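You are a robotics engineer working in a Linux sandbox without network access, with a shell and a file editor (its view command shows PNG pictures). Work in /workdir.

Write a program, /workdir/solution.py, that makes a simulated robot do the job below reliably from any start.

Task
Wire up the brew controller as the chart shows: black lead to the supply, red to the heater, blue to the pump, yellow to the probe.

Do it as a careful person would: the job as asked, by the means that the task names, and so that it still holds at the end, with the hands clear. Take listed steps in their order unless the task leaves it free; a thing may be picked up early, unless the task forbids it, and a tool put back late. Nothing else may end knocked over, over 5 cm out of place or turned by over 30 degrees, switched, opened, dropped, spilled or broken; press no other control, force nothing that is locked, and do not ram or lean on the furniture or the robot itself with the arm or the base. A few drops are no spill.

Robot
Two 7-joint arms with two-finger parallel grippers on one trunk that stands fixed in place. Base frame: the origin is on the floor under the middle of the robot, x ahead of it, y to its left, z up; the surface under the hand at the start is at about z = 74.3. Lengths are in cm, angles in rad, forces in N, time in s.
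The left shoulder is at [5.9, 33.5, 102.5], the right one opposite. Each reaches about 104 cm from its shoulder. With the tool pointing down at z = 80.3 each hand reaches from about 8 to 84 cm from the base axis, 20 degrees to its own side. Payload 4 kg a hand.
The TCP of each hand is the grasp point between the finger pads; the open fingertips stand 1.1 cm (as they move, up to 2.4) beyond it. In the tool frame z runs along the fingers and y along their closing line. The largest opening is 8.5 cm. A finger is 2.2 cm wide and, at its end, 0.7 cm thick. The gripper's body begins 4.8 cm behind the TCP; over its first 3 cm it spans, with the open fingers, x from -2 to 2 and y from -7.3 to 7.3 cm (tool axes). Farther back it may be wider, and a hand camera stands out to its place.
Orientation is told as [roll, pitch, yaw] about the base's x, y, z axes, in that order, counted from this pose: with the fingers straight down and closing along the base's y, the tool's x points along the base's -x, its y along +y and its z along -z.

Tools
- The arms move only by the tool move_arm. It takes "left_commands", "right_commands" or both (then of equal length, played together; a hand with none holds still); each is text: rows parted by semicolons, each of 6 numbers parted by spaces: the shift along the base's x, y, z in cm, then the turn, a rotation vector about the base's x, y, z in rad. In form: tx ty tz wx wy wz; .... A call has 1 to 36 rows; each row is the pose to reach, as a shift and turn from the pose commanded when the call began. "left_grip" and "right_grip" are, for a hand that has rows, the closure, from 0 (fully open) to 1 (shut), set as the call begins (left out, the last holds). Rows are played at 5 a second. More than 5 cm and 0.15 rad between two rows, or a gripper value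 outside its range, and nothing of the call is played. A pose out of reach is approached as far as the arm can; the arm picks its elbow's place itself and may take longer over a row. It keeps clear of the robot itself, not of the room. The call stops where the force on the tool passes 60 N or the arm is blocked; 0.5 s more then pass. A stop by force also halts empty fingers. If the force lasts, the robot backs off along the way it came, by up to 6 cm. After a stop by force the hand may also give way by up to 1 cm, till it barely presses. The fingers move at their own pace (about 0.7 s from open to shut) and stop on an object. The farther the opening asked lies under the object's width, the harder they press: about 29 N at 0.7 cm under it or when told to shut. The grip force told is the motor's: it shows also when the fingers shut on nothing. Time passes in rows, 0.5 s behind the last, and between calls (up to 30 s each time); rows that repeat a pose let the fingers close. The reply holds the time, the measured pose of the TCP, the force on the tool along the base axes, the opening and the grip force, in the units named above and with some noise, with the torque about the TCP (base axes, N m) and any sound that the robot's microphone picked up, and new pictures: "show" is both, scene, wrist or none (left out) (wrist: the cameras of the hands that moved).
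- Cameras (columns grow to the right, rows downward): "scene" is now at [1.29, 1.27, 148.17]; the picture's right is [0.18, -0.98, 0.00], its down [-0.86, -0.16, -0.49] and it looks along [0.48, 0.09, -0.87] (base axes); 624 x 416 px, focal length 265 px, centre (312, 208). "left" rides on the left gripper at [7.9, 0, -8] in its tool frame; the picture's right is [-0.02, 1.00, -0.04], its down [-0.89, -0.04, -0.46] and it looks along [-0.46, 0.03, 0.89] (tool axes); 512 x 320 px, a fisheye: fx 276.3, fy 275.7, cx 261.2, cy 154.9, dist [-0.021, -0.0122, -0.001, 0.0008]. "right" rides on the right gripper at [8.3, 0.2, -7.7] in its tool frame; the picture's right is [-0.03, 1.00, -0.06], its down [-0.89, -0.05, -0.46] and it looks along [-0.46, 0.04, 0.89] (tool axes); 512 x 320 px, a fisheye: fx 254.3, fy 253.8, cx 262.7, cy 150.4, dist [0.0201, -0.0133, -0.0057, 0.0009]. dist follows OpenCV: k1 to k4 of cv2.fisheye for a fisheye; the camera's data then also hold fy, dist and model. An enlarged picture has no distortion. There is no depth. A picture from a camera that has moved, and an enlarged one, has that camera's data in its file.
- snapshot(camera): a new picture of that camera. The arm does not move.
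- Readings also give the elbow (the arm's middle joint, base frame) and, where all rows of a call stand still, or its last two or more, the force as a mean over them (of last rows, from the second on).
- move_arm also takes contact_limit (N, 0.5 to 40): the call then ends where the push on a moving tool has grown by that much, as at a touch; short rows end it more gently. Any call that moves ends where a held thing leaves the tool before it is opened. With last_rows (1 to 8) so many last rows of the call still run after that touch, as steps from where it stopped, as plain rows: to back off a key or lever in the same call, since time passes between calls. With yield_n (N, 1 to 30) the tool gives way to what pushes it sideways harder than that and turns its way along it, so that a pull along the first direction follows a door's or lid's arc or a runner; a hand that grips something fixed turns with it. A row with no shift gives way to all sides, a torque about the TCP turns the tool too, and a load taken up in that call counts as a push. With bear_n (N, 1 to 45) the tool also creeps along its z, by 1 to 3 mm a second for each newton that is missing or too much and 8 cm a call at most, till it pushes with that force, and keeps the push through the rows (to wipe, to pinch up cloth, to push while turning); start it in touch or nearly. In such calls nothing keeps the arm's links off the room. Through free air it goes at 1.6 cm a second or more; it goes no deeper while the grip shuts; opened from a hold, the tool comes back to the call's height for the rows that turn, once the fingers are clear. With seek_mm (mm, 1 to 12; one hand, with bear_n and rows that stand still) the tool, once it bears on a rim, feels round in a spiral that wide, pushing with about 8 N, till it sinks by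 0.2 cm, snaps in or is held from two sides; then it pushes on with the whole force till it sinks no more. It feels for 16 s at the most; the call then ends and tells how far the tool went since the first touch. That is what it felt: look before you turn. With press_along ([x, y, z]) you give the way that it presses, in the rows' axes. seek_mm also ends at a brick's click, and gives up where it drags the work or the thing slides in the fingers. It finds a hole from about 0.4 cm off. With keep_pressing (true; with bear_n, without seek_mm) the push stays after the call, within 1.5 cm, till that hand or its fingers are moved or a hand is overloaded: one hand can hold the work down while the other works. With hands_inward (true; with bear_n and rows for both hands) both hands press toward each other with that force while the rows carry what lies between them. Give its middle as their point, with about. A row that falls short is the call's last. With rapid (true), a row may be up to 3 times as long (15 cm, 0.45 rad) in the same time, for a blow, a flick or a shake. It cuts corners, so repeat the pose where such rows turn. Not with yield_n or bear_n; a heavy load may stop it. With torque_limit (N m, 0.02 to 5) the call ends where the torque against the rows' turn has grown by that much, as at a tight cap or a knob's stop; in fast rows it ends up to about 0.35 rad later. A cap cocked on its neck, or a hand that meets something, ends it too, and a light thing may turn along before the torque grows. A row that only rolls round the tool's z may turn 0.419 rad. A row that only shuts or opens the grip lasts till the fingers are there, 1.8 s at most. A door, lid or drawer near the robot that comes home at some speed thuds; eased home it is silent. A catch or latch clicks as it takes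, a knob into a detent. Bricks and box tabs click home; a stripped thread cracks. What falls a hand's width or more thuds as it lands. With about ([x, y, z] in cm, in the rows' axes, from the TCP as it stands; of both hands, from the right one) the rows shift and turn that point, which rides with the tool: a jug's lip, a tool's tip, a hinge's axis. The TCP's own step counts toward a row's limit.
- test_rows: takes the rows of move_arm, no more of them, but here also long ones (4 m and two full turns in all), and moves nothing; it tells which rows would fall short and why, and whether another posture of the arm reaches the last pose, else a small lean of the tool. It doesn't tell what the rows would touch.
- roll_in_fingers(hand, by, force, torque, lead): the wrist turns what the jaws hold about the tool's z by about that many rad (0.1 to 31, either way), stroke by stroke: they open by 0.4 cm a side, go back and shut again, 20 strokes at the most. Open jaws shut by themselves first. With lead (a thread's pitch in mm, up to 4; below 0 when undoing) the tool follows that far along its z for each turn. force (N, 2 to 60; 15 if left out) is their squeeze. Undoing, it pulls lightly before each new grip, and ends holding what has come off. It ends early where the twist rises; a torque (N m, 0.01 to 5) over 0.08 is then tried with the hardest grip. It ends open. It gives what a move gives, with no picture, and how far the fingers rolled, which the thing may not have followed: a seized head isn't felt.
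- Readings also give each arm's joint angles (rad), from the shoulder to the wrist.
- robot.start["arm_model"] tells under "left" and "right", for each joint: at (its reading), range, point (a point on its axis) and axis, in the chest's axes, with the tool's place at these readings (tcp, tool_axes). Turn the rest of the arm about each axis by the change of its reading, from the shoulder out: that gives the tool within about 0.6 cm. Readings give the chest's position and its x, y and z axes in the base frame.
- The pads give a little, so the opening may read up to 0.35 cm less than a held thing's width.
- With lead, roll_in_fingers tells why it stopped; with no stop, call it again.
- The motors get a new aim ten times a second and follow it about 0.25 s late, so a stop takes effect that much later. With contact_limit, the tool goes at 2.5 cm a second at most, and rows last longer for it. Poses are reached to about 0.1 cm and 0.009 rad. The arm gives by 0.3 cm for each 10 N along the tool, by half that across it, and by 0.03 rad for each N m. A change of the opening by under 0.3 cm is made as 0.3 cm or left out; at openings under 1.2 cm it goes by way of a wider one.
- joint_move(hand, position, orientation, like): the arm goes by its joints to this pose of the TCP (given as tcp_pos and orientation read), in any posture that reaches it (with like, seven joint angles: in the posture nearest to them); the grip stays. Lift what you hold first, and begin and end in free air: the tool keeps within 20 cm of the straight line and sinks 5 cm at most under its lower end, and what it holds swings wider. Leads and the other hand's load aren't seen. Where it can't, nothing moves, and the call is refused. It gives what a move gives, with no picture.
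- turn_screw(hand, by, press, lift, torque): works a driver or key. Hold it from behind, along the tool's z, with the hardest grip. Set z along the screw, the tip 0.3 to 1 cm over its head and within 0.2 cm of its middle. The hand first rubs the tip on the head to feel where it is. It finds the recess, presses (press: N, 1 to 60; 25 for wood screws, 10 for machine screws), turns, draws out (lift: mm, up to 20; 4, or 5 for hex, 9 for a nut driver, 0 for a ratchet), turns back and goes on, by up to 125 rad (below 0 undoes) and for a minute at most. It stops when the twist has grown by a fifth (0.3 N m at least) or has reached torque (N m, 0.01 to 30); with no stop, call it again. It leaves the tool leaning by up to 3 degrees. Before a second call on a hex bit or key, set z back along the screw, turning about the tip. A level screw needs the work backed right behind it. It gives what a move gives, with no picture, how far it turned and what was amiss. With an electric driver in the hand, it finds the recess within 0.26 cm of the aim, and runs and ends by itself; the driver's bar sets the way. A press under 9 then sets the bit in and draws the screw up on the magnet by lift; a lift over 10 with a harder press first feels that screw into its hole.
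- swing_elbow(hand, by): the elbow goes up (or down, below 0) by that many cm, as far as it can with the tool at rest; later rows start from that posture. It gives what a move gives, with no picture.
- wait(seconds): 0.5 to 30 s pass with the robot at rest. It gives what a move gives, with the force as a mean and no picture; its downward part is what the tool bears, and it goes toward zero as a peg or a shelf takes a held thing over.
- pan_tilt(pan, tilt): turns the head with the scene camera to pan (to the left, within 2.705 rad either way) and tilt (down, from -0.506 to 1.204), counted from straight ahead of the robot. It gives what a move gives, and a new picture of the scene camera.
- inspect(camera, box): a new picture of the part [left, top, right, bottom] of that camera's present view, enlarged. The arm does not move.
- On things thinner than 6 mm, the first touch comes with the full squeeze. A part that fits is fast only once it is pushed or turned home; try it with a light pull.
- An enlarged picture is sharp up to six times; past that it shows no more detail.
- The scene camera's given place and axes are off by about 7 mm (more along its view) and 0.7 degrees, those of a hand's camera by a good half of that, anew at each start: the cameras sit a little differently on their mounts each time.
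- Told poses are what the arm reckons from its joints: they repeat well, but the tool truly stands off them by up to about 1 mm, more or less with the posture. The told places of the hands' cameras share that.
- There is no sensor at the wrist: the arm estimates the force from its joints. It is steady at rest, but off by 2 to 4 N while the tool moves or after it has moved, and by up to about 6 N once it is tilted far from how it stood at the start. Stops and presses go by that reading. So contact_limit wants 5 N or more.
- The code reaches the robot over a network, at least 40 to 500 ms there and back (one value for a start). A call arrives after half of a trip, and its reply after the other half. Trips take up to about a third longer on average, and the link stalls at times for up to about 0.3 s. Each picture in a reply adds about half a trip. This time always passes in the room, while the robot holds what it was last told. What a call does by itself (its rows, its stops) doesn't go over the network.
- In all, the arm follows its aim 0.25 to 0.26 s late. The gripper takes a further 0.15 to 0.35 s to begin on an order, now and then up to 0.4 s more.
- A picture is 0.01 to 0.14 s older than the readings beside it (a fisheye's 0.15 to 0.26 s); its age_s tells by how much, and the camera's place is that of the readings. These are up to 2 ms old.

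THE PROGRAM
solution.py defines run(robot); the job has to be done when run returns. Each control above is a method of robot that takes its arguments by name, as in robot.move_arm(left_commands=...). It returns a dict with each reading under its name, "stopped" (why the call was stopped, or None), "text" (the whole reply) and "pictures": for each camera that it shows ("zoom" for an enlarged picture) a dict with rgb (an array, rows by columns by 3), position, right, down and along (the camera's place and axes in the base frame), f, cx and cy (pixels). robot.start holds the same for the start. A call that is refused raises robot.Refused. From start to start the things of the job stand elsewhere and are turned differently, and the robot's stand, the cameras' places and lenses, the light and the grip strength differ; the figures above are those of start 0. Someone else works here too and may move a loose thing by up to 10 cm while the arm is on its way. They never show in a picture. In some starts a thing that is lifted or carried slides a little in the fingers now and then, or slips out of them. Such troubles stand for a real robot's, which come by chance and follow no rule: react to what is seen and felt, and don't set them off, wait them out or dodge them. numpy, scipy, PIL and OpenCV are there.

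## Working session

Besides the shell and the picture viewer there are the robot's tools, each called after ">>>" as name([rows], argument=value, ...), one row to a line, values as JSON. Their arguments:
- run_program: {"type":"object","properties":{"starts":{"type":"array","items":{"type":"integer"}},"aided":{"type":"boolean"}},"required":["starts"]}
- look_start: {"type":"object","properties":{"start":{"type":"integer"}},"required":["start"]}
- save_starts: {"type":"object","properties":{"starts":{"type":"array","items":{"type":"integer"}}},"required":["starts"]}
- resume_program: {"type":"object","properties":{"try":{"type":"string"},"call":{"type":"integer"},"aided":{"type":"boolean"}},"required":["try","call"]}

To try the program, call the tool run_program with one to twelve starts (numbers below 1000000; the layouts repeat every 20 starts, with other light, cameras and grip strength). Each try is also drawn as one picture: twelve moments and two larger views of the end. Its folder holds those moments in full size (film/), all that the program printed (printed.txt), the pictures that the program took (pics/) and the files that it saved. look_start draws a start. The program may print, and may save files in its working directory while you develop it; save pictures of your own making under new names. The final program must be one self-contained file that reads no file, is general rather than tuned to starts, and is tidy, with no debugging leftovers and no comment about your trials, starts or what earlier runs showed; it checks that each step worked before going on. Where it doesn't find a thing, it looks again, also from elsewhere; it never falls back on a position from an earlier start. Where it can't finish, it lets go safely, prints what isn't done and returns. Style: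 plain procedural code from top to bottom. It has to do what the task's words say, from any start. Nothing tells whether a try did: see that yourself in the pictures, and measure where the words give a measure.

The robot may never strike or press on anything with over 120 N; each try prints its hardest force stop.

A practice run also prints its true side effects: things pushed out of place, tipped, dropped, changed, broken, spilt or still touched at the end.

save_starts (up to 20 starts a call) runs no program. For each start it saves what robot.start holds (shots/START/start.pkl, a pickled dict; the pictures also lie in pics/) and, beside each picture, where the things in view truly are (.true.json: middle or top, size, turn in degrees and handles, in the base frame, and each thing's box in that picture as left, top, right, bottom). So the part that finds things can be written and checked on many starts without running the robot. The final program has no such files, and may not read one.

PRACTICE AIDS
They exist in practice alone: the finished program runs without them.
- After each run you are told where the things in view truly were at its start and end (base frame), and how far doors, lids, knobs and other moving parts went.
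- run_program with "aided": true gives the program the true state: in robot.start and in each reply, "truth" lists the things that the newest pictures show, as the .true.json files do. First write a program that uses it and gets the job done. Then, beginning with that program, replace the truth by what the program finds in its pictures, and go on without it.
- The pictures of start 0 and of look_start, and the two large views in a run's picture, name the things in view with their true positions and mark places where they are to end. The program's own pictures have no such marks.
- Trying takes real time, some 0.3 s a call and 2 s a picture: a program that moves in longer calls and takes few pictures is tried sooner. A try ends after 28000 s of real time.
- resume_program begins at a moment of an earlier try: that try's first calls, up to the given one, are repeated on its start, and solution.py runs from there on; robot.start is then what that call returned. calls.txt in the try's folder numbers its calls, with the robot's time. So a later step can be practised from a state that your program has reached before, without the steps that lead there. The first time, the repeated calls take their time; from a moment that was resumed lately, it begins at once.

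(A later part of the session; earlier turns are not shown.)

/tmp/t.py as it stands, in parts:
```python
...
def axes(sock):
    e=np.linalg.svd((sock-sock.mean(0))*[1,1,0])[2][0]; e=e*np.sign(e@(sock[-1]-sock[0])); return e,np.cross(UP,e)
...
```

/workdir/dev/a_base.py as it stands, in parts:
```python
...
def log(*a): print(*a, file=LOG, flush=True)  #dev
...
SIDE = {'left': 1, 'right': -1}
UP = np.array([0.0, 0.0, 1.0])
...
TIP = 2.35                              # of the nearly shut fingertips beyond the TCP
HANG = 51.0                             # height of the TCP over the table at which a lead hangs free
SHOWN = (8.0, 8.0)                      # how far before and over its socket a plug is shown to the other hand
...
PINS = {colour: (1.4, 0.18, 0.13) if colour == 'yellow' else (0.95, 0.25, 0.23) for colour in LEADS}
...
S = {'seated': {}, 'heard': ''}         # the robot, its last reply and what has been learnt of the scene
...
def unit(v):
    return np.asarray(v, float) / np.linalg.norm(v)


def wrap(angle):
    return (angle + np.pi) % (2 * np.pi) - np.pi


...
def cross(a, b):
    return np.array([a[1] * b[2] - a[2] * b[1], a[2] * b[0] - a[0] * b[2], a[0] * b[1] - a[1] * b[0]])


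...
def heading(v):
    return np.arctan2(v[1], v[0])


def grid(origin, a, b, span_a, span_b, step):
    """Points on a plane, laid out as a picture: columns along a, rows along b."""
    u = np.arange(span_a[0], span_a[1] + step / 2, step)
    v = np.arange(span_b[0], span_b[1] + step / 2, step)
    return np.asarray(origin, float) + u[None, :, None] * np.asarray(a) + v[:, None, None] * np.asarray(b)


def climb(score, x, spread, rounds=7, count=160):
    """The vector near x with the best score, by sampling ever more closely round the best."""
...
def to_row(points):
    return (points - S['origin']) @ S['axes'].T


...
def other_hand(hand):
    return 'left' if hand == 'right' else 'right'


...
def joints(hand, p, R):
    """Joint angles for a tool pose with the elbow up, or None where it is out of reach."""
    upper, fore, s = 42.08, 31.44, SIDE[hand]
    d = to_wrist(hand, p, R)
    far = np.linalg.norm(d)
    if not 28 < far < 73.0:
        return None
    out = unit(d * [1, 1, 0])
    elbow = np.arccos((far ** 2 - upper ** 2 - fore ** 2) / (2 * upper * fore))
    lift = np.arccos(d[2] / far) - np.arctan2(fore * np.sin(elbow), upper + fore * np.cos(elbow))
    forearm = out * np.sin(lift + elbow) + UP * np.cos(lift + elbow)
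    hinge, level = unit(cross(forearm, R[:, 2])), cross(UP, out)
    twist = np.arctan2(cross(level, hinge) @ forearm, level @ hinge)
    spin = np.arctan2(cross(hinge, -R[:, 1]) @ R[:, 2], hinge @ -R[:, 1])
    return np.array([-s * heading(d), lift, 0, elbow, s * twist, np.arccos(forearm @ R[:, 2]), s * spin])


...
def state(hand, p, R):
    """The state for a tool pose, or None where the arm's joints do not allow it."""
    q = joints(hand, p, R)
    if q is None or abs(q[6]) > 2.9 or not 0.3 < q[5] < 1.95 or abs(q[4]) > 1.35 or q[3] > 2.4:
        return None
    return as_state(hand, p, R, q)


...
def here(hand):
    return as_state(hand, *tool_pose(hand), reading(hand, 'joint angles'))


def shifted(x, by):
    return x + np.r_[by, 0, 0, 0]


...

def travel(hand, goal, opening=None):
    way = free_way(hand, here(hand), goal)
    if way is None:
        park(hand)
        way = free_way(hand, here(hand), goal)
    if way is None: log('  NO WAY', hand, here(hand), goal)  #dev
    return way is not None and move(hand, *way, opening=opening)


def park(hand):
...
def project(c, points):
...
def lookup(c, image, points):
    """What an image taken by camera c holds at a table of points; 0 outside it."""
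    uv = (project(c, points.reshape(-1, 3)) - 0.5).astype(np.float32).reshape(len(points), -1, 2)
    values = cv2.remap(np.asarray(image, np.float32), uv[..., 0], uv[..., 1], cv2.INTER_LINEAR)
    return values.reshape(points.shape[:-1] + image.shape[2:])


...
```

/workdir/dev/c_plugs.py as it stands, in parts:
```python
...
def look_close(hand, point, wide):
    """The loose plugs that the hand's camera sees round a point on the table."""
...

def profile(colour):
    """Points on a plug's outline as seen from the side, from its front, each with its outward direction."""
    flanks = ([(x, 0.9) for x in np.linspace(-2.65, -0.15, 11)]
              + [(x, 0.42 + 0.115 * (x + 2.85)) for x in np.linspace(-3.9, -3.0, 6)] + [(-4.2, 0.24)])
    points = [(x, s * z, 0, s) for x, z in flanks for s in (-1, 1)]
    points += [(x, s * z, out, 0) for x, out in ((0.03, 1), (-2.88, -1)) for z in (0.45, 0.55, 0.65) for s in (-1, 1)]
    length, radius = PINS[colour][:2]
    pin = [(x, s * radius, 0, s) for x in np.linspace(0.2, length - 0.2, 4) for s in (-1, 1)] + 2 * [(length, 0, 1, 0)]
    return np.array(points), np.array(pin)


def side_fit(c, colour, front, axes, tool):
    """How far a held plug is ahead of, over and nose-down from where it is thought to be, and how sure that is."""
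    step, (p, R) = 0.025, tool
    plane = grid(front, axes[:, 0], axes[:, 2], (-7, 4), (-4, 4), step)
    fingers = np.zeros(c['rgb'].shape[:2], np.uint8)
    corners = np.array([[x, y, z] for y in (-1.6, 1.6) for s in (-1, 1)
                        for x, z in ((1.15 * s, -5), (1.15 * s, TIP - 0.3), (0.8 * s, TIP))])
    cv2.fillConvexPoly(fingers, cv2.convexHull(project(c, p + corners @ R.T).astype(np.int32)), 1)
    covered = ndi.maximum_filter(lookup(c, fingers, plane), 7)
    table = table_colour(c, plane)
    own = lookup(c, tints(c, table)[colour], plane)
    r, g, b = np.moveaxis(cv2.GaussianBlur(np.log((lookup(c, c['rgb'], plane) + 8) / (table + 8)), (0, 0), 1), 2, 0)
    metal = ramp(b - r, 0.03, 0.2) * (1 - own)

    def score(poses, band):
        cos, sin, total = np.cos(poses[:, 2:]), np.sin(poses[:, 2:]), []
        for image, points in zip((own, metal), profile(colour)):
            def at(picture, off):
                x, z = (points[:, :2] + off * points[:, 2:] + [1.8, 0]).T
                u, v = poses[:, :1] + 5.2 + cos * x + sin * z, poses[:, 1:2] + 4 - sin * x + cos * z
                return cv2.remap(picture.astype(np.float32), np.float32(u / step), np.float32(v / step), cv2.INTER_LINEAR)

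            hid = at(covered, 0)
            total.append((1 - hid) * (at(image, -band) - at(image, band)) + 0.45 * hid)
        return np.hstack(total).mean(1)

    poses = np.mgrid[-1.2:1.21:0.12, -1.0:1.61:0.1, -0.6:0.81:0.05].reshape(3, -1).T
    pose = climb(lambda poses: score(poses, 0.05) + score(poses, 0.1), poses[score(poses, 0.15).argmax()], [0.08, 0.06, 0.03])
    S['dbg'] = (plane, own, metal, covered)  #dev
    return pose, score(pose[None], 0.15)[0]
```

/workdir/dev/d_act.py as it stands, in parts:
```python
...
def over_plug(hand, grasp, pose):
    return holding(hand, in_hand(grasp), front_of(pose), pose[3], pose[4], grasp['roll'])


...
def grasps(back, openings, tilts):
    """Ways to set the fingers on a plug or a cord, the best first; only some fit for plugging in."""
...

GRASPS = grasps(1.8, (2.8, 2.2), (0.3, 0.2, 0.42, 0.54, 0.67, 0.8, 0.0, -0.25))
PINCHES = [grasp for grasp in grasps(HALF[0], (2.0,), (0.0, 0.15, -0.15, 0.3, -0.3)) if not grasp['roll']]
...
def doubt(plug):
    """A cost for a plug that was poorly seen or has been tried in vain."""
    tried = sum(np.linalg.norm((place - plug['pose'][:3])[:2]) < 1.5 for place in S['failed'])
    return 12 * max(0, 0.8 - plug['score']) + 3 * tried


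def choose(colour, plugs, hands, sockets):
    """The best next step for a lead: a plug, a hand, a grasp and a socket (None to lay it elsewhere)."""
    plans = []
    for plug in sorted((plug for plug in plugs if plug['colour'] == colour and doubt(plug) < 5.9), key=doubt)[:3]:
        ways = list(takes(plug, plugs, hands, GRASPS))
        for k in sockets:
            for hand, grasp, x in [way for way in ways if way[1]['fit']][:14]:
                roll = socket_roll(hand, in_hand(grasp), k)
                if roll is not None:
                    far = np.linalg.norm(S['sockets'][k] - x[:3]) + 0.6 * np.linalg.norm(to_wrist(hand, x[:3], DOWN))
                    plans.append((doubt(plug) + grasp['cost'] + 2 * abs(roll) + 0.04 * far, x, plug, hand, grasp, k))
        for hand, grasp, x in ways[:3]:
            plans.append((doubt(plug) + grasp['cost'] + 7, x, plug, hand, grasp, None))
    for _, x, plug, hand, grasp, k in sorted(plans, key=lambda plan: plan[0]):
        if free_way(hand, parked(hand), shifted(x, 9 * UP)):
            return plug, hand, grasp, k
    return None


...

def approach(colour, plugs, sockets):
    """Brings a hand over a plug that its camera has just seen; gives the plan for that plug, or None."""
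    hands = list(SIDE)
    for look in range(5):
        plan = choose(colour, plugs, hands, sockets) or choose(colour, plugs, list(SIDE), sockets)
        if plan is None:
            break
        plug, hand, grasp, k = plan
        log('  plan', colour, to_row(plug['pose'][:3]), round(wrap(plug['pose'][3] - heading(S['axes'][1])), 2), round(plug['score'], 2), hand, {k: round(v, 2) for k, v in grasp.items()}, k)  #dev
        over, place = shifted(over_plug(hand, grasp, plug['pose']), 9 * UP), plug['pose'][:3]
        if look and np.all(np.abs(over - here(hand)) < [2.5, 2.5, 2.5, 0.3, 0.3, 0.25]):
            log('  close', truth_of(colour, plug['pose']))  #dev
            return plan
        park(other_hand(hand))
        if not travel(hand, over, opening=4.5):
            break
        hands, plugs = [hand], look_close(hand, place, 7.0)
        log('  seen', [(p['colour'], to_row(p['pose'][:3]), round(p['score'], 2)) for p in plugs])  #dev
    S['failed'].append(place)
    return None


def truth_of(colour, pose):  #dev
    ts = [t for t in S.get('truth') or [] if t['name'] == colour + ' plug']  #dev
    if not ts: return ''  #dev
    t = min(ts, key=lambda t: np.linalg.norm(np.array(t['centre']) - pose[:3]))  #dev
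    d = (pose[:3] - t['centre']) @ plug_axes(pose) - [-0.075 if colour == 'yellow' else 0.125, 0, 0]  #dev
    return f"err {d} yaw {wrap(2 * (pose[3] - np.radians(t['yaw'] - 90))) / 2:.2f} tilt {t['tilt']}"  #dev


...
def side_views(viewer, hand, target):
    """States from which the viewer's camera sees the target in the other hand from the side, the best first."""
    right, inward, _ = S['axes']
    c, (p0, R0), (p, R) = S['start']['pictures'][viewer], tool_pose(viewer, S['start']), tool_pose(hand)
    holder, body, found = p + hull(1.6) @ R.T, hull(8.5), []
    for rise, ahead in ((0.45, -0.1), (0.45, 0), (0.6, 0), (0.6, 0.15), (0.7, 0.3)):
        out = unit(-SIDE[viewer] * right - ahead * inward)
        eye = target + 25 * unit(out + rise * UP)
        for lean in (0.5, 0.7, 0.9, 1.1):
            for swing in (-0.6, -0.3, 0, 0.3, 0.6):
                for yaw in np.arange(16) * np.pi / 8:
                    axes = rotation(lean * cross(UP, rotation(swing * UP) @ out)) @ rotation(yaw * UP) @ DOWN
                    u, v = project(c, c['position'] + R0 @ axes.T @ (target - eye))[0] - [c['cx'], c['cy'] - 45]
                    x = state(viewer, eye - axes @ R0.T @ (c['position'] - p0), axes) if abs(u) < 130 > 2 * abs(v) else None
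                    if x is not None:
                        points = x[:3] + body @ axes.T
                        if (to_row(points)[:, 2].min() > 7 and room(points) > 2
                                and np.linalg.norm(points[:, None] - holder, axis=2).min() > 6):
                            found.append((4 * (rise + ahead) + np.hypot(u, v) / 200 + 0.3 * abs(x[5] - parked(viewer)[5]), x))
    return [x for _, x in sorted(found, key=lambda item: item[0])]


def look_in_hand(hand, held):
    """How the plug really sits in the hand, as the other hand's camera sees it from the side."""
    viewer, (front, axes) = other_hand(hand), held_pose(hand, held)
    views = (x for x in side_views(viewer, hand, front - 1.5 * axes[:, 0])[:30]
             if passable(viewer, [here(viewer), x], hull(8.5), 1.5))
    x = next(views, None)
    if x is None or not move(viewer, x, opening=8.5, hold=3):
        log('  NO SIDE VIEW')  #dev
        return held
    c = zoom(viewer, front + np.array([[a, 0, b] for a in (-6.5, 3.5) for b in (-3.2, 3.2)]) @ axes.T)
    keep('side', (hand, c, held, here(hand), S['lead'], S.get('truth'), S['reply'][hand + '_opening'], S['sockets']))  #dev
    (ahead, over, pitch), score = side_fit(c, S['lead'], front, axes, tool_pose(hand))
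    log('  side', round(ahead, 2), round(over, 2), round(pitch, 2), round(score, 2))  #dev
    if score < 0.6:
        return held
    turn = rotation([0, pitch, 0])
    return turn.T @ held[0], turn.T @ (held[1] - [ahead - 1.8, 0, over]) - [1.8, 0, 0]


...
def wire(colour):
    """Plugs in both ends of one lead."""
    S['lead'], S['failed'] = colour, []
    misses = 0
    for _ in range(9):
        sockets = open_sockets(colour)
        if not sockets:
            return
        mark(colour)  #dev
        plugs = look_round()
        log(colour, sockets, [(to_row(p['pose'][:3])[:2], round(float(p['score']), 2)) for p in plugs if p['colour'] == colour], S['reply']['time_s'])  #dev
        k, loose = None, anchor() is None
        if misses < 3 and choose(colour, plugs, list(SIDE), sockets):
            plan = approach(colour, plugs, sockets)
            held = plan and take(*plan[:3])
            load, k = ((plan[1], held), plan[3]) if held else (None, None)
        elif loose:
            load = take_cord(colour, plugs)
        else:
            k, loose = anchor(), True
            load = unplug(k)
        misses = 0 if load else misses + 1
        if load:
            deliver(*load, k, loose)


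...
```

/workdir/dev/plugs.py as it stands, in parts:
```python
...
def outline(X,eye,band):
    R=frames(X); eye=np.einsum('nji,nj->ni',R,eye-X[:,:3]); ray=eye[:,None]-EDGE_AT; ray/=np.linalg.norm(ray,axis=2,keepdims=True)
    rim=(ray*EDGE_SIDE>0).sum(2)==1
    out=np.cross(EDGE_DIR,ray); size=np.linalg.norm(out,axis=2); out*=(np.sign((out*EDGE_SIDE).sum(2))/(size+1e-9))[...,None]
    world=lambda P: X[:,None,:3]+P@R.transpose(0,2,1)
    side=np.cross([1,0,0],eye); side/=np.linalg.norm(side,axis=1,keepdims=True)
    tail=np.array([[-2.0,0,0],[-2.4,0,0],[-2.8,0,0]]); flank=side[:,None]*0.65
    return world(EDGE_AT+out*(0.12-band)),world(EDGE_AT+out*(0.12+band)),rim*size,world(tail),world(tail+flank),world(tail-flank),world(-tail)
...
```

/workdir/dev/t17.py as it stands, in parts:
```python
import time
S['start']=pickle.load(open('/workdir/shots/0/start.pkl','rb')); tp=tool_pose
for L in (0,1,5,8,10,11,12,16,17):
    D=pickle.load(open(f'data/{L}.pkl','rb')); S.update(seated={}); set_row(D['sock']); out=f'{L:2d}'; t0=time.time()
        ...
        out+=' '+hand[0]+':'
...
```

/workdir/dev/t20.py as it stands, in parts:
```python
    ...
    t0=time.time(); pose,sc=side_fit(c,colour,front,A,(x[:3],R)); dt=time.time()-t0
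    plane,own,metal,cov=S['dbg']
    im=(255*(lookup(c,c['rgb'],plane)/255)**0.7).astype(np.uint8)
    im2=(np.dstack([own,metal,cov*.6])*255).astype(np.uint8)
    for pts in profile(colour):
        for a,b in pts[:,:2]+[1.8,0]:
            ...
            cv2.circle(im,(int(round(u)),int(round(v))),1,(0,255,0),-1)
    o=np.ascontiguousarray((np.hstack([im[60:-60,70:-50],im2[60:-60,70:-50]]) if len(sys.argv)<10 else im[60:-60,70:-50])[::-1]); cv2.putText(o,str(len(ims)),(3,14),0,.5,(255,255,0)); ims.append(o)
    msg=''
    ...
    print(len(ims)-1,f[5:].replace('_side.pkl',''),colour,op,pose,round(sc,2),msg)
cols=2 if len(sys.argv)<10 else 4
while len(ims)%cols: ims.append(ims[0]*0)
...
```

```bash
cd /workdir && python3 - <<'E'
p='/workdir/dev/a_base.py'; s=open(p).read()
s=s.replace("if not 28 < far < 73.0:","if not 26 < far < 73.0:")
s=s.replace('''    hinge, level = unit(cross(forearm, R[:, 2])), cross(UP, out)
    twist =''','''    hinge, level = cross(forearm, R[:, 2]), cross(UP, out)
    if hinge @ level < 0.2 and forearm @ R[:, 2] < 0.68:
        return None
    hinge = unit(hinge + level * max(0, 0.5 - hinge @ level))    # with a nearly straight wrist the elbow swings instead
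    twist =''')
s=s.replace("if q is None or abs(q[6]) > 2.9 or not 0.3 < q[5] < 1.95 or abs(q[4]) > 1.35 or q[3] > 2.4:","if q is None or abs(q[6]) > 2.9 or q[5] > 1.95:")
s=s.replace('''    spin = np.arctan2(cross(hinge, -R[:, 1]) @ R[:, 2], hinge @ -R[:, 1])''','''    spin = np.arctan2(cross(hinge, -R[:, 1]) @ R[:, 2], hinge @ -R[:, 1])''')
open(p,'w').write(s)
p='/workdir/dev/d_act.py'; s=open(p).read()
a=s.index('def approach('); b=s.index('def truth_of(')
s=s[:a]+'''def approach(plan, sockets):
    """Brings a hand over a plug that its camera has just seen; gives the plan for that plug, or None."""
    for look in range(5):
        plug, hand, grasp, k = plan
        log('  plan', to_row(plug['pose'][:3]), round(wrap(plug['pose'][3] - heading(S['axes'][1])), 2), round(plug['score'], 2), hand, {k: round(v, 2) for k, v in grasp.items()}, k)  #dev
        over = shifted(over_plug(hand, grasp, plug['pose']), 9 * UP)
        if look and np.all(np.abs(over - here(hand)) < [2.5, 2.5, 2.5, 0.3, 0.3, 0.25]):
            log('  close', truth_of(S['lead'], plug['pose']))  #dev
            return plan
        if not travel(hand, over, opening=4.5):
            break
        plugs = look_close(hand, plug['pose'][:3], 7.0)
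        log('  seen', [(p['colour'], to_row(p['pose'][:3]), round(p['score'], 2)) for p in plugs])  #dev
        plan = choose(plugs, [hand], sockets) or choose(plugs, [other_hand(hand)], sockets)
        if plan is None:
            break
    S['failed'].append(plug['pose'][:3])
    return None


'''+s[b:]
s=s.replace("def choose(colour, plugs, hands, sockets):\n    \"\"\"The best next step for a lead:","def choose(plugs, hands, sockets):\n    \"\"\"The best next step for the lead:")
s=s.replace("if plug['colour'] == colour and doubt(plug) < 5.9)","if plug['colour'] == S['lead'] and doubt(plug) < 5.9)")
s=s.replace('''        if misses < 3 and choose(colour, plugs, list(SIDE), sockets):
            plan = approach(colour, plugs, sockets)
''','''        plan = misses < 3 and choose(plugs, list(SIDE), sockets)
        if plan:
            plan = approach(plan, sockets)
''')
open(p,'w').write(s)
p='/workdir/dev/a_base.py'; s=open(p).read()
s=s.replace('''def travel(hand, goal, opening=None):
''','''def travel(hand, goal, opening=None):
    park(other_hand(hand))
''')
open(p,'w').write(s)
E
./rt dev/t17.py | cut -c1-110; ./build
```

```text
 0 l: 10,-2 10,-2 10,-2 10,-2 10,-2 10,-2 10,-2 10,-2 r: 10,-2 10,-2 10,-2 10,-2 10,-2 10,-2 10,-2 10,-2 6
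 1 l: 10,-2 10,-2 10,-2 10,-2 10,-2 10,-2 10,-2 10,-2 r: 10,-2 10,-2 10,-2 10,-2 10,-2 10,-2 10,-2 10,-2 6
 5 l: 10,-2 10,-2 10,-2 10,-2 10,-2 10,-2 10,-2 10,-2 r: 10,-2 10,-2 10,-2 10,-2 10,-2 10,-2 10,-2 10,-2 6
 8 l: 10,-2 10,-2 10,-2 10,-2 10,-2 10,-2 10,-2 10,-2 r: 10,-2 10,-2 10,-2 10,-2 10,-2 10,-2 10,-2 10,-2 6
10 l: 10,-2 10,-2 10,-2 10,-2 10,-2 10,-2 10,-2 10,-2 r: 10,-2 10,-2 10,-2 10,-2 10,-2 10,-2 10,-2 10,-2 6
11 l: 10,-2 10,-2 10,-2 10,-2 10,-2 10,-2 10,-2 10,-2 r: 10,-2 10,-2 10,-2 10,-2 10,-2 10,-2 10,-2 10,-2 6
12 l: 10,-2 10,-2 10,-2 10,-2 10,-2 10,-2 10,-2 10,-2 r:  -    -    -   10,-2 10,-2 10,-2 10,-2 10,-2 5
16 l: 10,-2 10,-2 10,-2 10,-2 10,-2 10,-2 10,-2 10,-2 r:  -   10,-2 10,-2 10,-2 10,-2 10,-2 10,-2 10,-2 6
17 l: 10,-2 10,-2 10,-2 10,-2 10,-2 10,-2 10,-2 10,-2 r: 10,-2 10,-2 10,-2 10,-2 10,-2 10,-2 10,-2 10,-2 6
1310 solution.py
```

>>> run_program(starts=[1,10], aided=true)

```text
start 1: the program ran to its end; ended at 989 s after 447 calls; force stops 0; side effects: none; picture: runs/027_start1/film.png
truly, at the start (base frame, cm): black lead middle [48.9, -42.3, 74.9]; black plug middle [41.8, -30.3, 75.4], turned -129.0 degrees; black plug middle [37.4, -37.1, 75.4], turned -106.0 degrees; red lead middle [57.6, 16.5, 74.9]; red plug middle [71.3, 16.9, 75.4], turned -86.0 degrees; red plug middle [69.1, 11.3, 75.4], turned -87.0 degrees; blue lead middle [65.0, 9.1, 75.1]; blue plug middle [55.3, 10.5, 75.4], turned -121.0 degrees; blue plug middle [51.6, 10.6, 75.4], turned -142.0 degrees; yellow lead middle [52.3, -67.2, 74.9]; yellow plug middle [63.3, -57.2, 75.4], turned -55.0 degrees; yellow plug middle [66.0, -69.9, 75.4], turned -82.0 degrees
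truly, at the end (base frame, cm): black lead middle [49.3, -4.0, 78.2]; black plug middle [56.7, -15.7, 79.4], turned 79.0 degrees; black plug middle [60.3, 2.9, 79.4], turned -100.0 degrees; red lead middle [47.7, -13.2, 78.5]; red plug middle [58.9, -4.1, 79.4], turned -99.0 degrees; red plug middle [54.8, -25.6, 79.4], turned 80.0 degrees; blue lead middle [47.1, -19.3, 79.7]; blue plug middle [57.6, -10.8, 79.4], turned 80.0 degrees; blue plug middle [53.7, -32.4, 79.4], turned -100.0 degrees; yellow lead middle [43.9, -27.9, 77.6]; yellow plug middle [52.6, -39.3, 79.4], turned -101.0 degrees; yellow plug middle [56.0, -20.7, 79.4], turned -100.0 degrees

start 10: the program ran to its end; ended at 951 s after 344 calls; force stops 0; side effects: none; picture: runs/027_start10/film.png
truly, at the start (base frame, cm): black lead middle [64.3, -33.9, 73.4]; black plug middle [52.3, -25.7, 73.8], turned -116.0 degrees; black plug middle [51.1, -39.8, 73.8], turned -86.0 degrees; red lead middle [47.3, 39.3, 73.4]; red plug middle [59.4, 42.5, 73.8], turned -82.0 degrees; red plug middle [60.6, 40.7, 73.8], turned -82.0 degrees; blue lead middle [48.5, 30.3, 73.4]; blue plug middle [37.8, 21.7, 73.8], turned -42.0 degrees; blue plug middle [44.8, 17.5, 73.8], turned -19.0 degrees; yellow lead middle [58.5, -47.8, 73.4]; yellow plug middle [69.2, -41.1, 73.8], turned -79.0 degrees; yellow plug middle [72.4, -45.4, 73.8], turned -68.0 degrees
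truly, at the end (base frame, cm): black lead middle [42.2, 7.7, 75.8]; black plug middle [53.4, 0.0, 77.8], turned 97.0 degrees; black plug middle [51.0, 18.8, 77.8], turned -30.0 degrees; red lead middle [44.1, -0.7, 75.9]; red plug middle [51.9, 11.7, 77.8], turned 99.0 degrees; red plug middle [54.7, -9.8, 77.8], turned 97.0 degrees; blue lead middle [43.8, -6.6, 76.2]; blue plug middle [52.8, 4.9, 77.8], turned 98.0 degrees; blue plug middle [55.9, -16.8, 77.8], turned 97.0 degrees; yellow lead middle [45.2, -15.7, 75.9]; yellow plug middle [57.0, -23.8, 77.8], turned -82.0 degrees; yellow plug middle [54.3, -4.9, 77.8], turned -82.0 degrees
```

```bash
cd /workdir && ./lg runs/027_start1; ./lg runs/027_start10
```

```text
#0@31 black [0, 3] [([14.65, -13.59], 0.97), ([22.12, -16.83], 0.94)] 108.8 |plan [14.65 -13.59] 2.64 0.97 right o2.8 f1 t0.3 r0 3 |close err [-0.25 0. -0.04] yaw -0.01 tilt 90 |touch -0.19 [0.4 -0.8 1.1] |width 1.52 -0.04 [1.7 -1.2 -1.9] |landing [32. -5.5] |side 0.17 0.05 0.01 0.53 |poke [-0.03 0. ] home 0.33/12(1,0;-0.00,-0.02) max 13
#1@61 black [0] [([17.45, -3.75], 0.77)] 198.7 |plan [17.45 -3.75] -1.24 0.77 right o2.8 f1 t0.3 r0.28 0 |close err [-0.15 0.01 -0.04] yaw -0.02 tilt 90 |touch -0.08 [0.1 0.1 0.7] |width 1.56 0.07 [2. -0.8 0.2] |side 0.06 0.17 0.01 0.45 |poke [0.04 -0.03] home 0.16/16(-0,0;0.00,-0.03) max 16
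#2@93 red [1, 5] [([-37.38, 6.95], 0.92), ([-31.45, 5.83], 0.92)] 273.4 |plan [-37.38 6.95] 0.24 0.92 left o2.8 f1 t0.3 r0 1 |close err [-0.04 -0.01 -0.04] yaw 0.01 tilt 90 |touch -0.2 [0.3 1.6 3.8] |width 1.52 -0.05 [0.7 0.6 2.7] |landing [-48. -3.] |side 0.02 -0.05 -0.01 0.51 |poke [-0.02 -0.03] home -0.00/10(-0,0;-0.00,-0.02) max 10
#3@125 red [5] [([-40.48, -7.4 ], 0.93), ([-24.36, -19.67], 0.64)] 356.2 |plan [-40.48 -7.4] 0.92 0.93 left o2.8 f1 t0.3 r0 5 |close err [-0.04 0.15 -0.34] yaw 0.34 tilt 101 |touch -0.19 [0.9 -0.2 2.7] |width 1.73 -0.04 [0.6 0.8 1. ] |side 0.12 0.19 -0.17 0.53 |poke [-0.02 -0.08] missed 0.94/8(-2,2;-0.01,-0.02) max 8 |poke [-0. 0.12] missed 0.93/13(-3,2;0.00,-0.02) max 13 |poke [0.22 -0.18] missed 0.91/7(-1,2;-0.00,-0.03) max 7 |poke [-0.2 -0.08] missed 0.93/8(-2,2;0.00,-0.03) max 8 |poke [0.1 0.18] missed 0.93/8(-2,0;-0.00,-0.03) max 8 |side 0.07 0.16 -0.17 0.54 |poke [0.08 -0.07] missed 0.93/8(-2,2;-0.00,-0.03) max 8 |poke [-0.01 0.04] missed 0.92/8(-2,2;0.01,-0.03) max 8 |poke [-0.09 -0.17] missed 0.91/10(-1,1;0.00,-0.03) max 10 |poke [0.05 0.27] missed 0.91/11(-3,2;0.00,-0.02) max 11 |poke [-0.26 0.02] missed 0.93/9(-2,1;0.00,-0.02) max 9 |side 0.09 0.2 -0.18 0.54 |poke [0.01 -0.09] missed 0.93/8(-1,1;0.01,-0.02) max 8 |poke [0.02 0.12] missed 0.93/11(-2,2;-0.00,-0.02) max 11 |poke [-0.11 -0.11] missed 0.91/8(-2,1;-0.00,-0.03) max 8 |poke [-0.14 0.22] missed 0.91/10(-2,2;-0.00,-0.02) max 10 |poke [0.24 -0.03] missed 0.93/11(-0,1;-0.01,-0.02) max 11 |lay [5.62 -7.41 8.77]
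#4@251 red [5] [([6.28, -7.49], 0.95)] 569.3 |plan [6.28 -7.49] -0.97 0.95 right o2.8 f1 t0.3 r0 5 |close err [-0.15 -0.04 -0.04] yaw -0.00 tilt 88 |touch -0.18 [0.5 0.5 1. ] |width 1.52 -0.03 [0.3 -0.4 2. ] |side 0.02 0.13 0.04 0.65 |poke [-0.02 -0.05] home 0.06/16(-1,-1;-0.00,-0.03) max 18
#5@282 blue [2, 6] [([-28.53, -7.82], 0.95), ([-27.77, -11.37], 0.95)] 629.6 |plan [-28.53 -7.82] 2.71 0.95 right o2.8 f1 t0.3 r0 2 |close err [-0.21 0.06 -0.04] yaw -0.01 tilt 90 |touch -0.19 [0.1 1.3 0.7] |width 1.52 -0.04 [-0.2 -1.7 -0.5] |landing [-44. -5.5] |side 0.17 0.02 -0.0 0.64 |poke [0.02 -0.01] home 0.02/20(0,-0;0.01,-0.03) max 22
#6@317 blue [6] [([-37.57, -13.81], 0.93)] 720.5 |plan [-37.57 -13.81] 2.31 0.93 left o2.8 f1 t0.3 r0 6 |close err [-0.11 -0.08 -0.14] yaw 0.00 tilt 91 |touch -0.18 [1.6 0.7 2.6] |width 1.73 -0.03 [2.5 -0.1 1. ] |side 0.1 0.11 -0.03 0.49 |poke [0.04 -0.07] home 0.13/18(-1,-1;-0.00,-0.03) max 20
#7@348 yellow [4, 7] [([37.34, 12.42], 0.9), ([49.41, 17.42], 0.88)] 796.6 |plan [37.34 12.42] 0.78 0.9 right o2.8 f1 t0.3 r0 7 |close err [-0.17 -0.07 -0.04] yaw -0.00 tilt 90 |touch -0.2 [0.9 -0.9 1. ] |width 1.52 -0.05 [1.6 -0.3 0.7] |landing [54. 3.] |side 0.2 0.09 -0.02 0.66 |poke [0.01 -0.07] missed 1.36/9(1,2;-0.00,-0.02) max 9 |poke [0.07 0.03] missed 1.35/9(-1,3;0.00,-0.02) max 9 |poke [-0.05 0.04] home -0.05/21(-4,-2;0.03,-0.05) max 24
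#8@400 yellow [4] [([45.53, -2.68], 0.83)] 903.5 |plan [45.53 -2.68] -0.67 0.83 right o2.8 f1 t0.3 r0 4 |close err [-0.15 -0.09 -0.04] yaw 0.01 tilt 90 |touch -0.19 [1. -0.1 1.7] |width 1.52 -0.04 [1.8 0.3 1.1] |side 0.11 0.14 -0.02 0.6 |poke [0.05 0.04] missed 1.23/11(1,3;-0.00,-0.02) max 11 |poke [-0.08 -0.08] home 0.03/11(0,1;0.01,-0.02) max 12
END [0, 1, 2, 3, 4, 5, 6, 7] 988.6

#0@31 black [0, 3] [([22.88, -6.06], 0.92), ([36.54, -9.35], 0.62)] 104.5 |plan [22.88 -6.06] 2.56 0.92 right o2.8 f-1 t0.2 r-0.15 3 |plan [22.68 -6.42] 2.55 0.83 right o2.8 f-1 t0.3 r-0.15 3 |close err [0.12 -0.02 -0.01] yaw 0.00 tilt 90 |touch -0.08 [-0.1 0.5 1.6] |width 1.55 0.07 [0.4 1.3 0.5] |landing [32. -5.5] |side -0.19 0.12 0.02 0.46 |poke [0.02 -0.01] home -0.14/13(0,-0;0.00,-0.03) max 16
#1@63 black [0] [([19.25, -8.63], 0.89)] 206.5 |plan [19.25 -8.63] -1.02 0.89 right o2.8 f1 t0.3 r0 0 |close err [-0.26 0.02 -0.11] yaw -1.49 tilt 94 |touch -0.15 [-0.5 0.2 -0.2] |width 1.51 0.0 [-0.4 0.3 -0.5] |side -0.75 0.47 -0.17 0.51 |poke [-0.07 -0.01] missed 1.12/9(2,2;0.00,-0.03) max 9 |poke [0.07 -0.11] home 0.24/20(0,1;-0.00,-0.04) max 21
#2@100 red [1, 5] [([-42.02, 11.2 ], 0.76), ([-44. , 10.33], 0.74)] 296.7 |plan [-39.89 -6.36] 0.33 0.58 left o2.8 f1 t0.3 r0 1
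#3@107 red [1, 5] [([-42.02, 11.22], 0.75), ([-44. , 10.33], 0.74)] 307.6 |plan [-40.17 -1.22] 0.03 0.52 left o2.8 f1 t0.3 r0 1
#4@113 red [1, 5] [([-42.01, 11.22], 0.74), ([-44.01, 10.33], 0.74)] 317.9 |plan [-44.91 -5.55] 2.91 0.51 left o2.8 f-1 t0.3 r0 1
#5@119 red [1, 5] [([-42.04, 11.22], 0.75), ([-44.01, 10.32], 0.74)] 327.9 |pinch [-41.8 -11.8] 0.91 left o2.0 f1 t0.0 r0 |touch -0.07 [0.2 1.1 1.3] |width 0.4 -0.07 [-0.9 1.7 0.6] |landing [-14. -10.] |lay [-50. -3.42 8.55] |!felt
#6@139 red [1, 5] [([-29.93, -11.74], 0.94), ([-29.39, -2.66], 0.94)] 395.9 |plan [-29.93 -11.74] -1.71 0.94 left o2.8 f1 t0.3 r0 1 |close err [-0.18 -0.05 -0.11] yaw -0.00 tilt 93 |touch -0.12 [-1.1 -1.5 1.2] |width 1.51 0.03 [-1.8 0.3 1.6] |landing [-50. -3.] |side 0.06 0.2 -0.04 0.66 |poke [0.02 0.04] home -0.05/16(2,-1;0.00,-0.02) max 19
#7@171 red [5] [([-42.24, -8.15], 0.94)] 491.3 |plan [-42.24 -8.15] 1.07 0.94 left o2.8 f1 t0.3 r0 5 |close err [-0.04 0.04 -0.01] yaw 0.00 tilt 90 |touch -0.11 [-0.5 -0.3 -0.2] |width 1.51 0.04 [-0.7 0.3 -0.2] |side 0.15 0.25 -0.04 0.63 |poke [-0.03 0.08] home -0.03/20(-1,2;0.00,-0.02) max 21
#8@203 blue [2, 6] [([-25.93, -14.03], 0.97), ([-20.85, -7.66], 0.95)] 580.4 |plan [-25.93 -14.03] -2.42 0.97 left o2.8 f1 t0.3 r0 2 |close err [-0.24 -0.09 -0.01] yaw 0.00 tilt 90 |touch -0.13 [-0.4 -1.2 1.1] |width 1.51 0.02 [-0.7 -1.4 -0.3] |landing [-42. -8.] |side 0.09 0.08 -0.1 0.67 |poke [0.03 -0. ] home 0.04/12(-1,2;0.00,-0.02) max 12
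#9@238 blue [6] [([-33.18, -12.54], 0.95)] 678.4 |plan [-33.18 -12.54] 1.13 0.95 left o2.8 f1 t0.3 r0 6 |close err [-0.08 0.01 -0.01] yaw -0.01 tilt 90 |touch -0.12 [-1.4 -0.3 -0.8] |width 1.51 0.03 [-0.3 0.9 1.3] |side 0.14 0.14 -0.01 0.55 |poke [0.02 0.03] home 0.19/14(-1,-1;-0.01,-0.03) max 15
#10@269 yellow [4, 7] [([45.08, 11.16], 0.91), ([40.38, 8.61], 0.9)] 763.2 |plan [40.38 8.61] 0.08 0.9 right o2.8 f1 t0.3 r0 7 |close err [-0.09 -0.01 -0.01] yaw -0.01 tilt 90 |touch -0.14 [-1.2 -1.2 0.6] |width 1.51 0.01 [-1.3 -1.4 0.3] |landing [54. 3.] |side 0.12 0.11 -0.02 0.68 |poke [-0.05 -0.01] home 0.05/14(0,1;-0.00,-0.02) max 15
#11@303 yellow [4] [([43.56, -2.98], 0.9)] 861.4 |plan [43.56 -2.98] -0.51 0.9 right o2.8 f1 t0.3 r0 4 |close err [-0.17 0.03 -0.01] yaw -0.01 tilt 90 |touch -0.14 [-0.6 -0.8 -0.6] |width 1.51 0.01 [-0.5 -1. 0.1] |side 0.12 0.1 -0.03 0.62 |poke [-0.01 -0. ] home -0.03/16(0,1;-0.00,-0.03) max 18
END [0, 1, 2, 3, 4, 5, 6, 7] 949.2
```

```bash
cd /workdir && ./rt dev/t20.py runs/027*/*side.pkl
```

```text
0 027_start1/003 black 1.52 [0.18 0.03 0.01] 0.53 err [-0.01 -0.02  0.  ] 0.011 yaw -0.00
1 027_start1/006 black 1.56 [0.07 0.16 0.01] 0.46 err [-0.08  0.01  0.1 ] 0.005 yaw 3.13
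2 027_start1/009 red 1.52 [ 0.02 -0.05 -0.01] 0.51 err [ 0.04  0.08 -0.1 ] -0.012 yaw -3.13
3 027_start1/012 red 1.73 [ 0.09  0.15 -0.17] 0.53 err [ 0.01  0.08 -0.13] 0.022 yaw -0.42
4 027_start1/013 red 1.73 [ 0.06  0.17 -0.17] 0.54 err [ 0.03 -0.02 -0.16] 0.022 yaw -0.42
5 027_start1/014 red 1.67 [ 0.07  0.21 -0.18] 0.53 err [ 0.05 -0.   -0.07] 0.018 yaw -0.44
6 027_start1/017 red 1.52 [0.02 0.13 0.04] 0.65 err [-0.06  0.01  0.  ] 0.010 yaw -0.01
7 027_start1/020 blue 1.52 [ 0.18  0.01 -0.01] 0.65 err [-0.04  0.02 -0.04] -0.003 yaw 0.01
8 027_start1/023 blue 1.73 [ 0.07  0.09 -0.03] 0.49 err [-0.02  0.   -0.04] -0.010 yaw -3.11
9 027_start1/026 yellow 1.52 [ 0.2   0.08 -0.02] 0.66 err [-0.03  0.    0.07] -0.015 yaw 3.14
10 027_start1/029 yellow 1.52 [ 0.1   0.13 -0.02] 0.6 err [-0.03 -0.    0.02] -0.017 yaw -3.14
11 027_start10/003 black 1.55 [-0.18  0.11  0.01] 0.48 err [0.04 0.02 0.06] 0.027 yaw 0.02
12 027_start10/006 black 1.51 [-0.76  0.46 -0.17] 0.51 err [-0.99  0.03  0.33] -0.111 yaw -1.60
13 027_start10/016 red 1.51 [ 0.07  0.2  -0.05] 0.66 err [-0.01 -0.    0.11] 0.006 yaw -0.00
14 027_start10/019 red 1.51 [ 0.13  0.22 -0.04] 0.63 err [0.08 0.03 0.18] -0.031 yaw 0.00
15 027_start10/022 blue 1.51 [ 0.09  0.08 -0.1 ] 0.67 err [-0.05  0.07  0.08] -0.015 yaw 0.00
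16 027_start10/025 blue 1.51 [ 0.12  0.13 -0.01] 0.55 err [-0.08  0.03  0.11] -0.011 yaw -0.01
17 027_start10/028 yellow 1.51 [ 0.11  0.11 -0.02] 0.68 err [-0.08 -0.03  0.06] -0.017 yaw -3.14
18 027_start10/031 yellow 1.51 [ 0.14  0.09 -0.03] 0.62 err [0.06 0.03 0.05] -0.027 yaw 3.13
```

View /workdir/view/m.png

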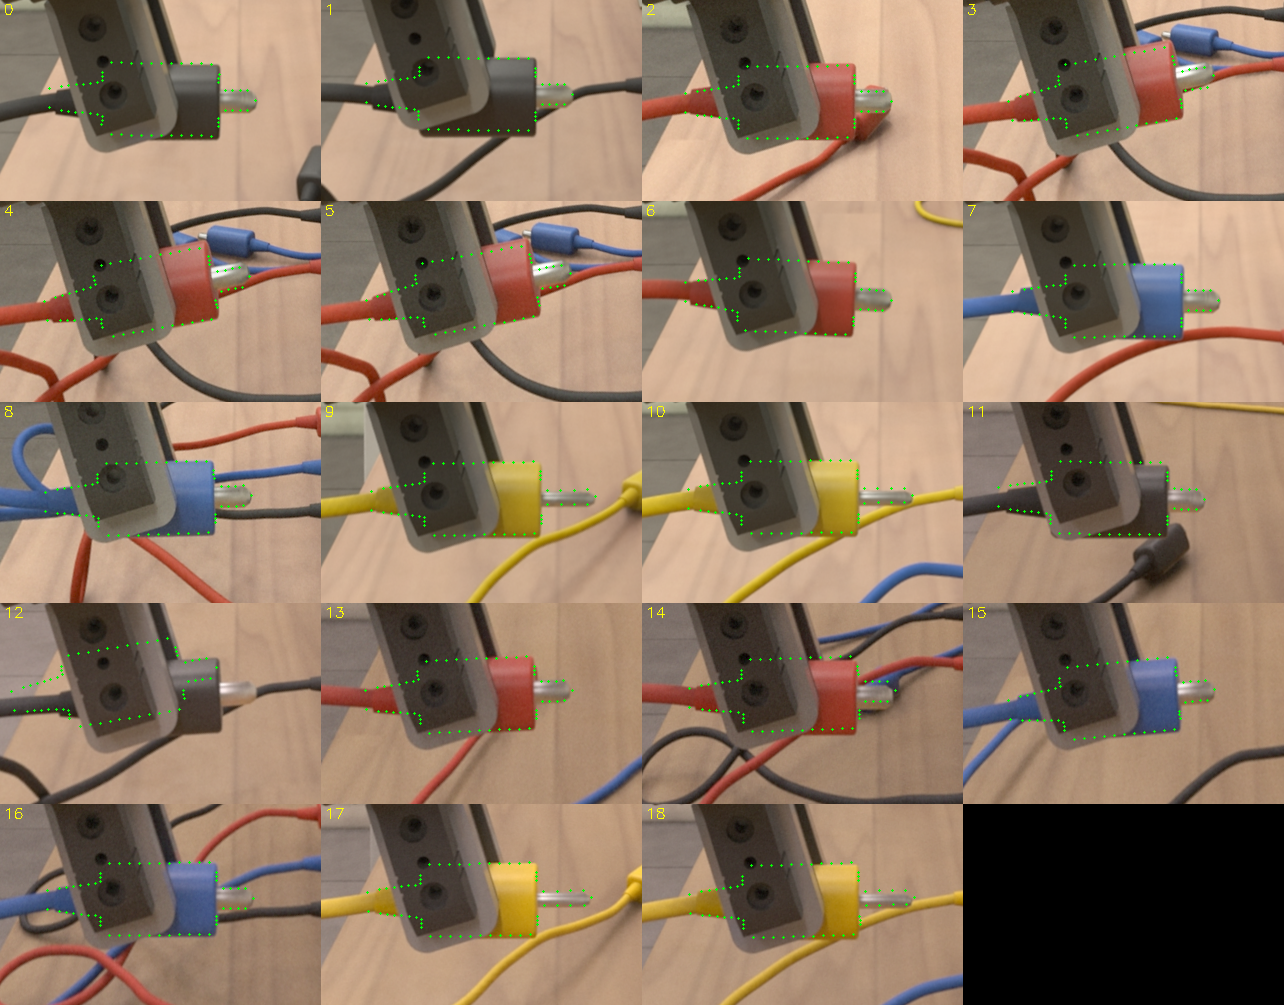

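```bash
cd /workdir && python3 - <<'E'
p='/workdir/dev/c_plugs.py'; s=open(p).read()
a=s.index('def profile(')
s=s[:a]+'''def profile(colour):
    """Points on a plug's outline as seen from the side, from its front, each with its outward direction."""
    length, radius, _ = PINS[colour]
    flanks = ([(x, 0.93) for x in np.linspace(-2.65, -0.15, 13)] + [(-4.2, 0.24)]
              + [(x, 0.43 + 0.115 * (x + 2.85)) for x in np.linspace(-3.9, -3.0, 6)]
              + [(x, radius) for x in np.linspace(0.15, length - 0.25, 4)])
    ends = [(x, z, out) for x, out in ((0.02, 1), (-2.87, -1)) for z in (0.45, 0.57, 0.7)] + [(length, 0.04, 1)]
    return np.array([(x, s * z, 0, s) for x, z in flanks for s in (-1, 1)]
                    + [(x, s * z, out, 0) for x, z, out in ends for s in (-1, 1)])


def side_fit(c, colour, front, axes, tool):
    """How far a held plug is ahead of, over and nose-down from where it is thought to be, and how sure that is."""
    step, (p, R), outline = 0.025, tool, profile(colour)
    plane = grid(front - BACK * axes[:, 0], axes[:, 0], axes[:, 2], (-5, 5), (-5, 5), step)
    fingers = np.zeros(c['rgb'].shape[:2], np.uint8)
    corners = np.array([[x, y, z] for y in (-1.6, 1.6) for s in (-1, 1)
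                        for x, z in ((1.2 * s, -5), (1.15 * s, TIP - 0.3), (0.8 * s, TIP))])
    cv2.fillConvexPoly(fingers, cv2.convexHull(project(c, p + corners @ R.T).astype(np.int32)), 1)
    bare = 1 - ndi.maximum_filter(lookup(c, fingers, plane), 9)
    shade = cv2.GaussianBlur(np.log(lookup(c, c['rgb'], plane) + 20), (0, 0), 1)

    def score(poses, band, hidden_score=0.4):
        cos, sin = np.cos(poses[:, 2:]), np.sin(poses[:, 2:])

        def at(image, off):
            x, z = (outline[:, :2] + off + [BACK, 0]).T
            u, v = 5 + poses[:, :1] + cos * x + sin * z, 5 + poses[:, 1:2] - sin * x + cos * z
            return cv2.remap(image, np.float32(u / step), np.float32(v / step), cv2.INTER_LINEAR)

        across, along = (np.linalg.norm(at(shade, off) - at(shade, -off), axis=2)
                         for off in (band * outline[:, 2:], band * outline[:, :1:-1]))
        edge, seen = np.maximum(across - along, 0) / (across + 0.2), at(bare, 0)
        if hidden_score is None:
            return (edge * seen).sum(1) / seen.sum(1)
        return (edge * seen + hidden_score * (1 - seen)).mean(1)

    poses = np.mgrid[-1.2:1.21:0.1, -1.0:1.61:0.08, -0.6:0.81:0.04].reshape(3, -1).T
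    pose = climb(lambda poses: score(poses, 0.04) + score(poses, 0.08), poses[score(poses, 0.1).argmax()],
                 [0.06, 0.05, 0.025])
    S['dbg'] = plane  #dev
    return pose, score(pose[None], 0.1, None)[0]
'''
open(p,'w').write(s)
p='/workdir/dev/a_base.py'; s=open(p).read()
s=s.replace('''HANG = 51.0 ''','''BACK = 1.8                              # of the fingers' middle behind the front of the plug that they hold
HANG = 51.0 ''')
open(p,'w').write(s)
p='/workdir/dev/d_act.py'; s=open(p).read()
s=s.replace("grasps(1.8,","grasps(BACK,").replace("[ahead - 1.8, 0, over]) - [1.8, 0, 0]","[ahead - BACK, 0, over]) - [BACK, 0, 0]").replace("((0.45, -0.1), (0.45, 0), (0.6, 0)","((0.45, 0), (0.6, 0)")
open(p,'w').write(s)
s=open('/workdir/dev/t20.py').read()
s=s.replace("plane,own,metal,cov=S['dbg']","plane=S['dbg']").replace("    im2=(np.dstack([own,metal,cov*.6])*255).astype(np.uint8)\n","").replace("for pts in profile(colour):","for pts in [profile(colour)]:").replace("+5.2+","+5+").replace("+4-","+5-")
s=s.replace("(np.hstack([im[60:-60,70:-50],im2[60:-60,70:-50]]) if len(sys.argv)<10 else im[60:-60,70:-50])","im[125:-125,80:-40]").replace("cols=2 if len(sys.argv)<10 else 4","cols=4")
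open('/workdir/dev/t20.py','w').write(s)
E
time ./rt dev/t20.py runs/027*/*side.pkl runs/023*/*side.pkl
```

```text
0 027_start1/003 black 1.52 [ 0.24 -0.07 -0.01] 0.73 err [ 0.06 -0.02 -0.09] -0.008 yaw -0.00
1 027_start1/006 black 1.56 [ 0.09  0.08 -0.01] 0.66 err [-0.06  0.01  0.03] -0.011 yaw 3.13
2 027_start1/009 red 1.52 [ 0.06 -0.04 -0.01] 0.58 err [ 0.08  0.08 -0.09] -0.018 yaw -3.13
3 027_start1/012 red 1.73 [ 0.07  0.18 -0.2 ] 0.63 err [-0.01  0.08 -0.09] -0.009 yaw -0.42
4 027_start1/013 red 1.73 [ 0.04  0.2  -0.2 ] 0.65 err [ 0.01 -0.02 -0.13] -0.005 yaw -0.42
5 027_start1/014 red 1.67 [ 0.05  0.25 -0.21] 0.65 err [ 0.02 -0.   -0.03] -0.014 yaw -0.44
6 027_start1/017 red 1.52 [0.05 0.13 0.04] 0.7 err [-0.04  0.01  0.  ] 0.010 yaw -0.01
7 027_start1/020 blue 1.52 [ 0.24 -0.    0.  ] 0.67 err [ 0.02  0.02 -0.06] 0.007 yaw 0.01
8 027_start1/023 blue 1.73 [ 0.06  0.06 -0.04] 0.59 err [-0.03  0.   -0.07] -0.018 yaw -3.11
9 027_start1/026 yellow 1.52 [ 0.24  0.05 -0.01] 0.67 err [0.01 0.   0.04] -0.009 yaw 3.14
10 027_start1/029 yellow 1.52 [ 0.09  0.1  -0.  ] 0.51 err [-0.04 -0.   -0.01] -0.003 yaw -3.14
11 027_start10/003 black 1.55 [-0.14  0.02 -0.01] 0.64 err [ 0.09  0.02 -0.02] 0.005 yaw 0.02
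12 027_start10/006 black 1.51 [ 0.21  0.13 -0.05] 0.59 err [-0.01  0.03 -0.03] 0.004 yaw -1.60
13 027_start10/016 red 1.51 [ 0.06  0.2  -0.05] 0.59 err [-0.01 -0.    0.11] 0.006 yaw -0.00
14 027_start10/019 red 1.51 [ 0.08  0.14 -0.  ] 0.62 err [0.03 0.03 0.09] -0.001 yaw 0.00
15 027_start10/022 blue 1.51 [ 0.12  0.07 -0.08] 0.62 err [-0.02  0.07  0.07] 0.001 yaw 0.00
16 027_start10/025 blue 1.51 [ 0.14  0.12 -0.01] 0.56 err [-0.07  0.03  0.1 ] -0.007 yaw -0.01
17 027_start10/028 yellow 1.51 [ 0.13  0.09 -0.01] 0.64 err [-0.07 -0.03  0.04] -0.004 yaw -3.14
18 027_start10/031 yellow 1.51 [ 0.11  0.06 -0.01] 0.52 err [0.03 0.03 0.02] -0.009 yaw 3.13
19 023_start10/000 black 1.51 [ 0.48 -0.12  0.03] 0.49 err [ 0.22 -0.04 -0.1 ] 0.037 yaw -0.00
real	0m4.888s
user	0m7.181s
sys	0m0.512s
```

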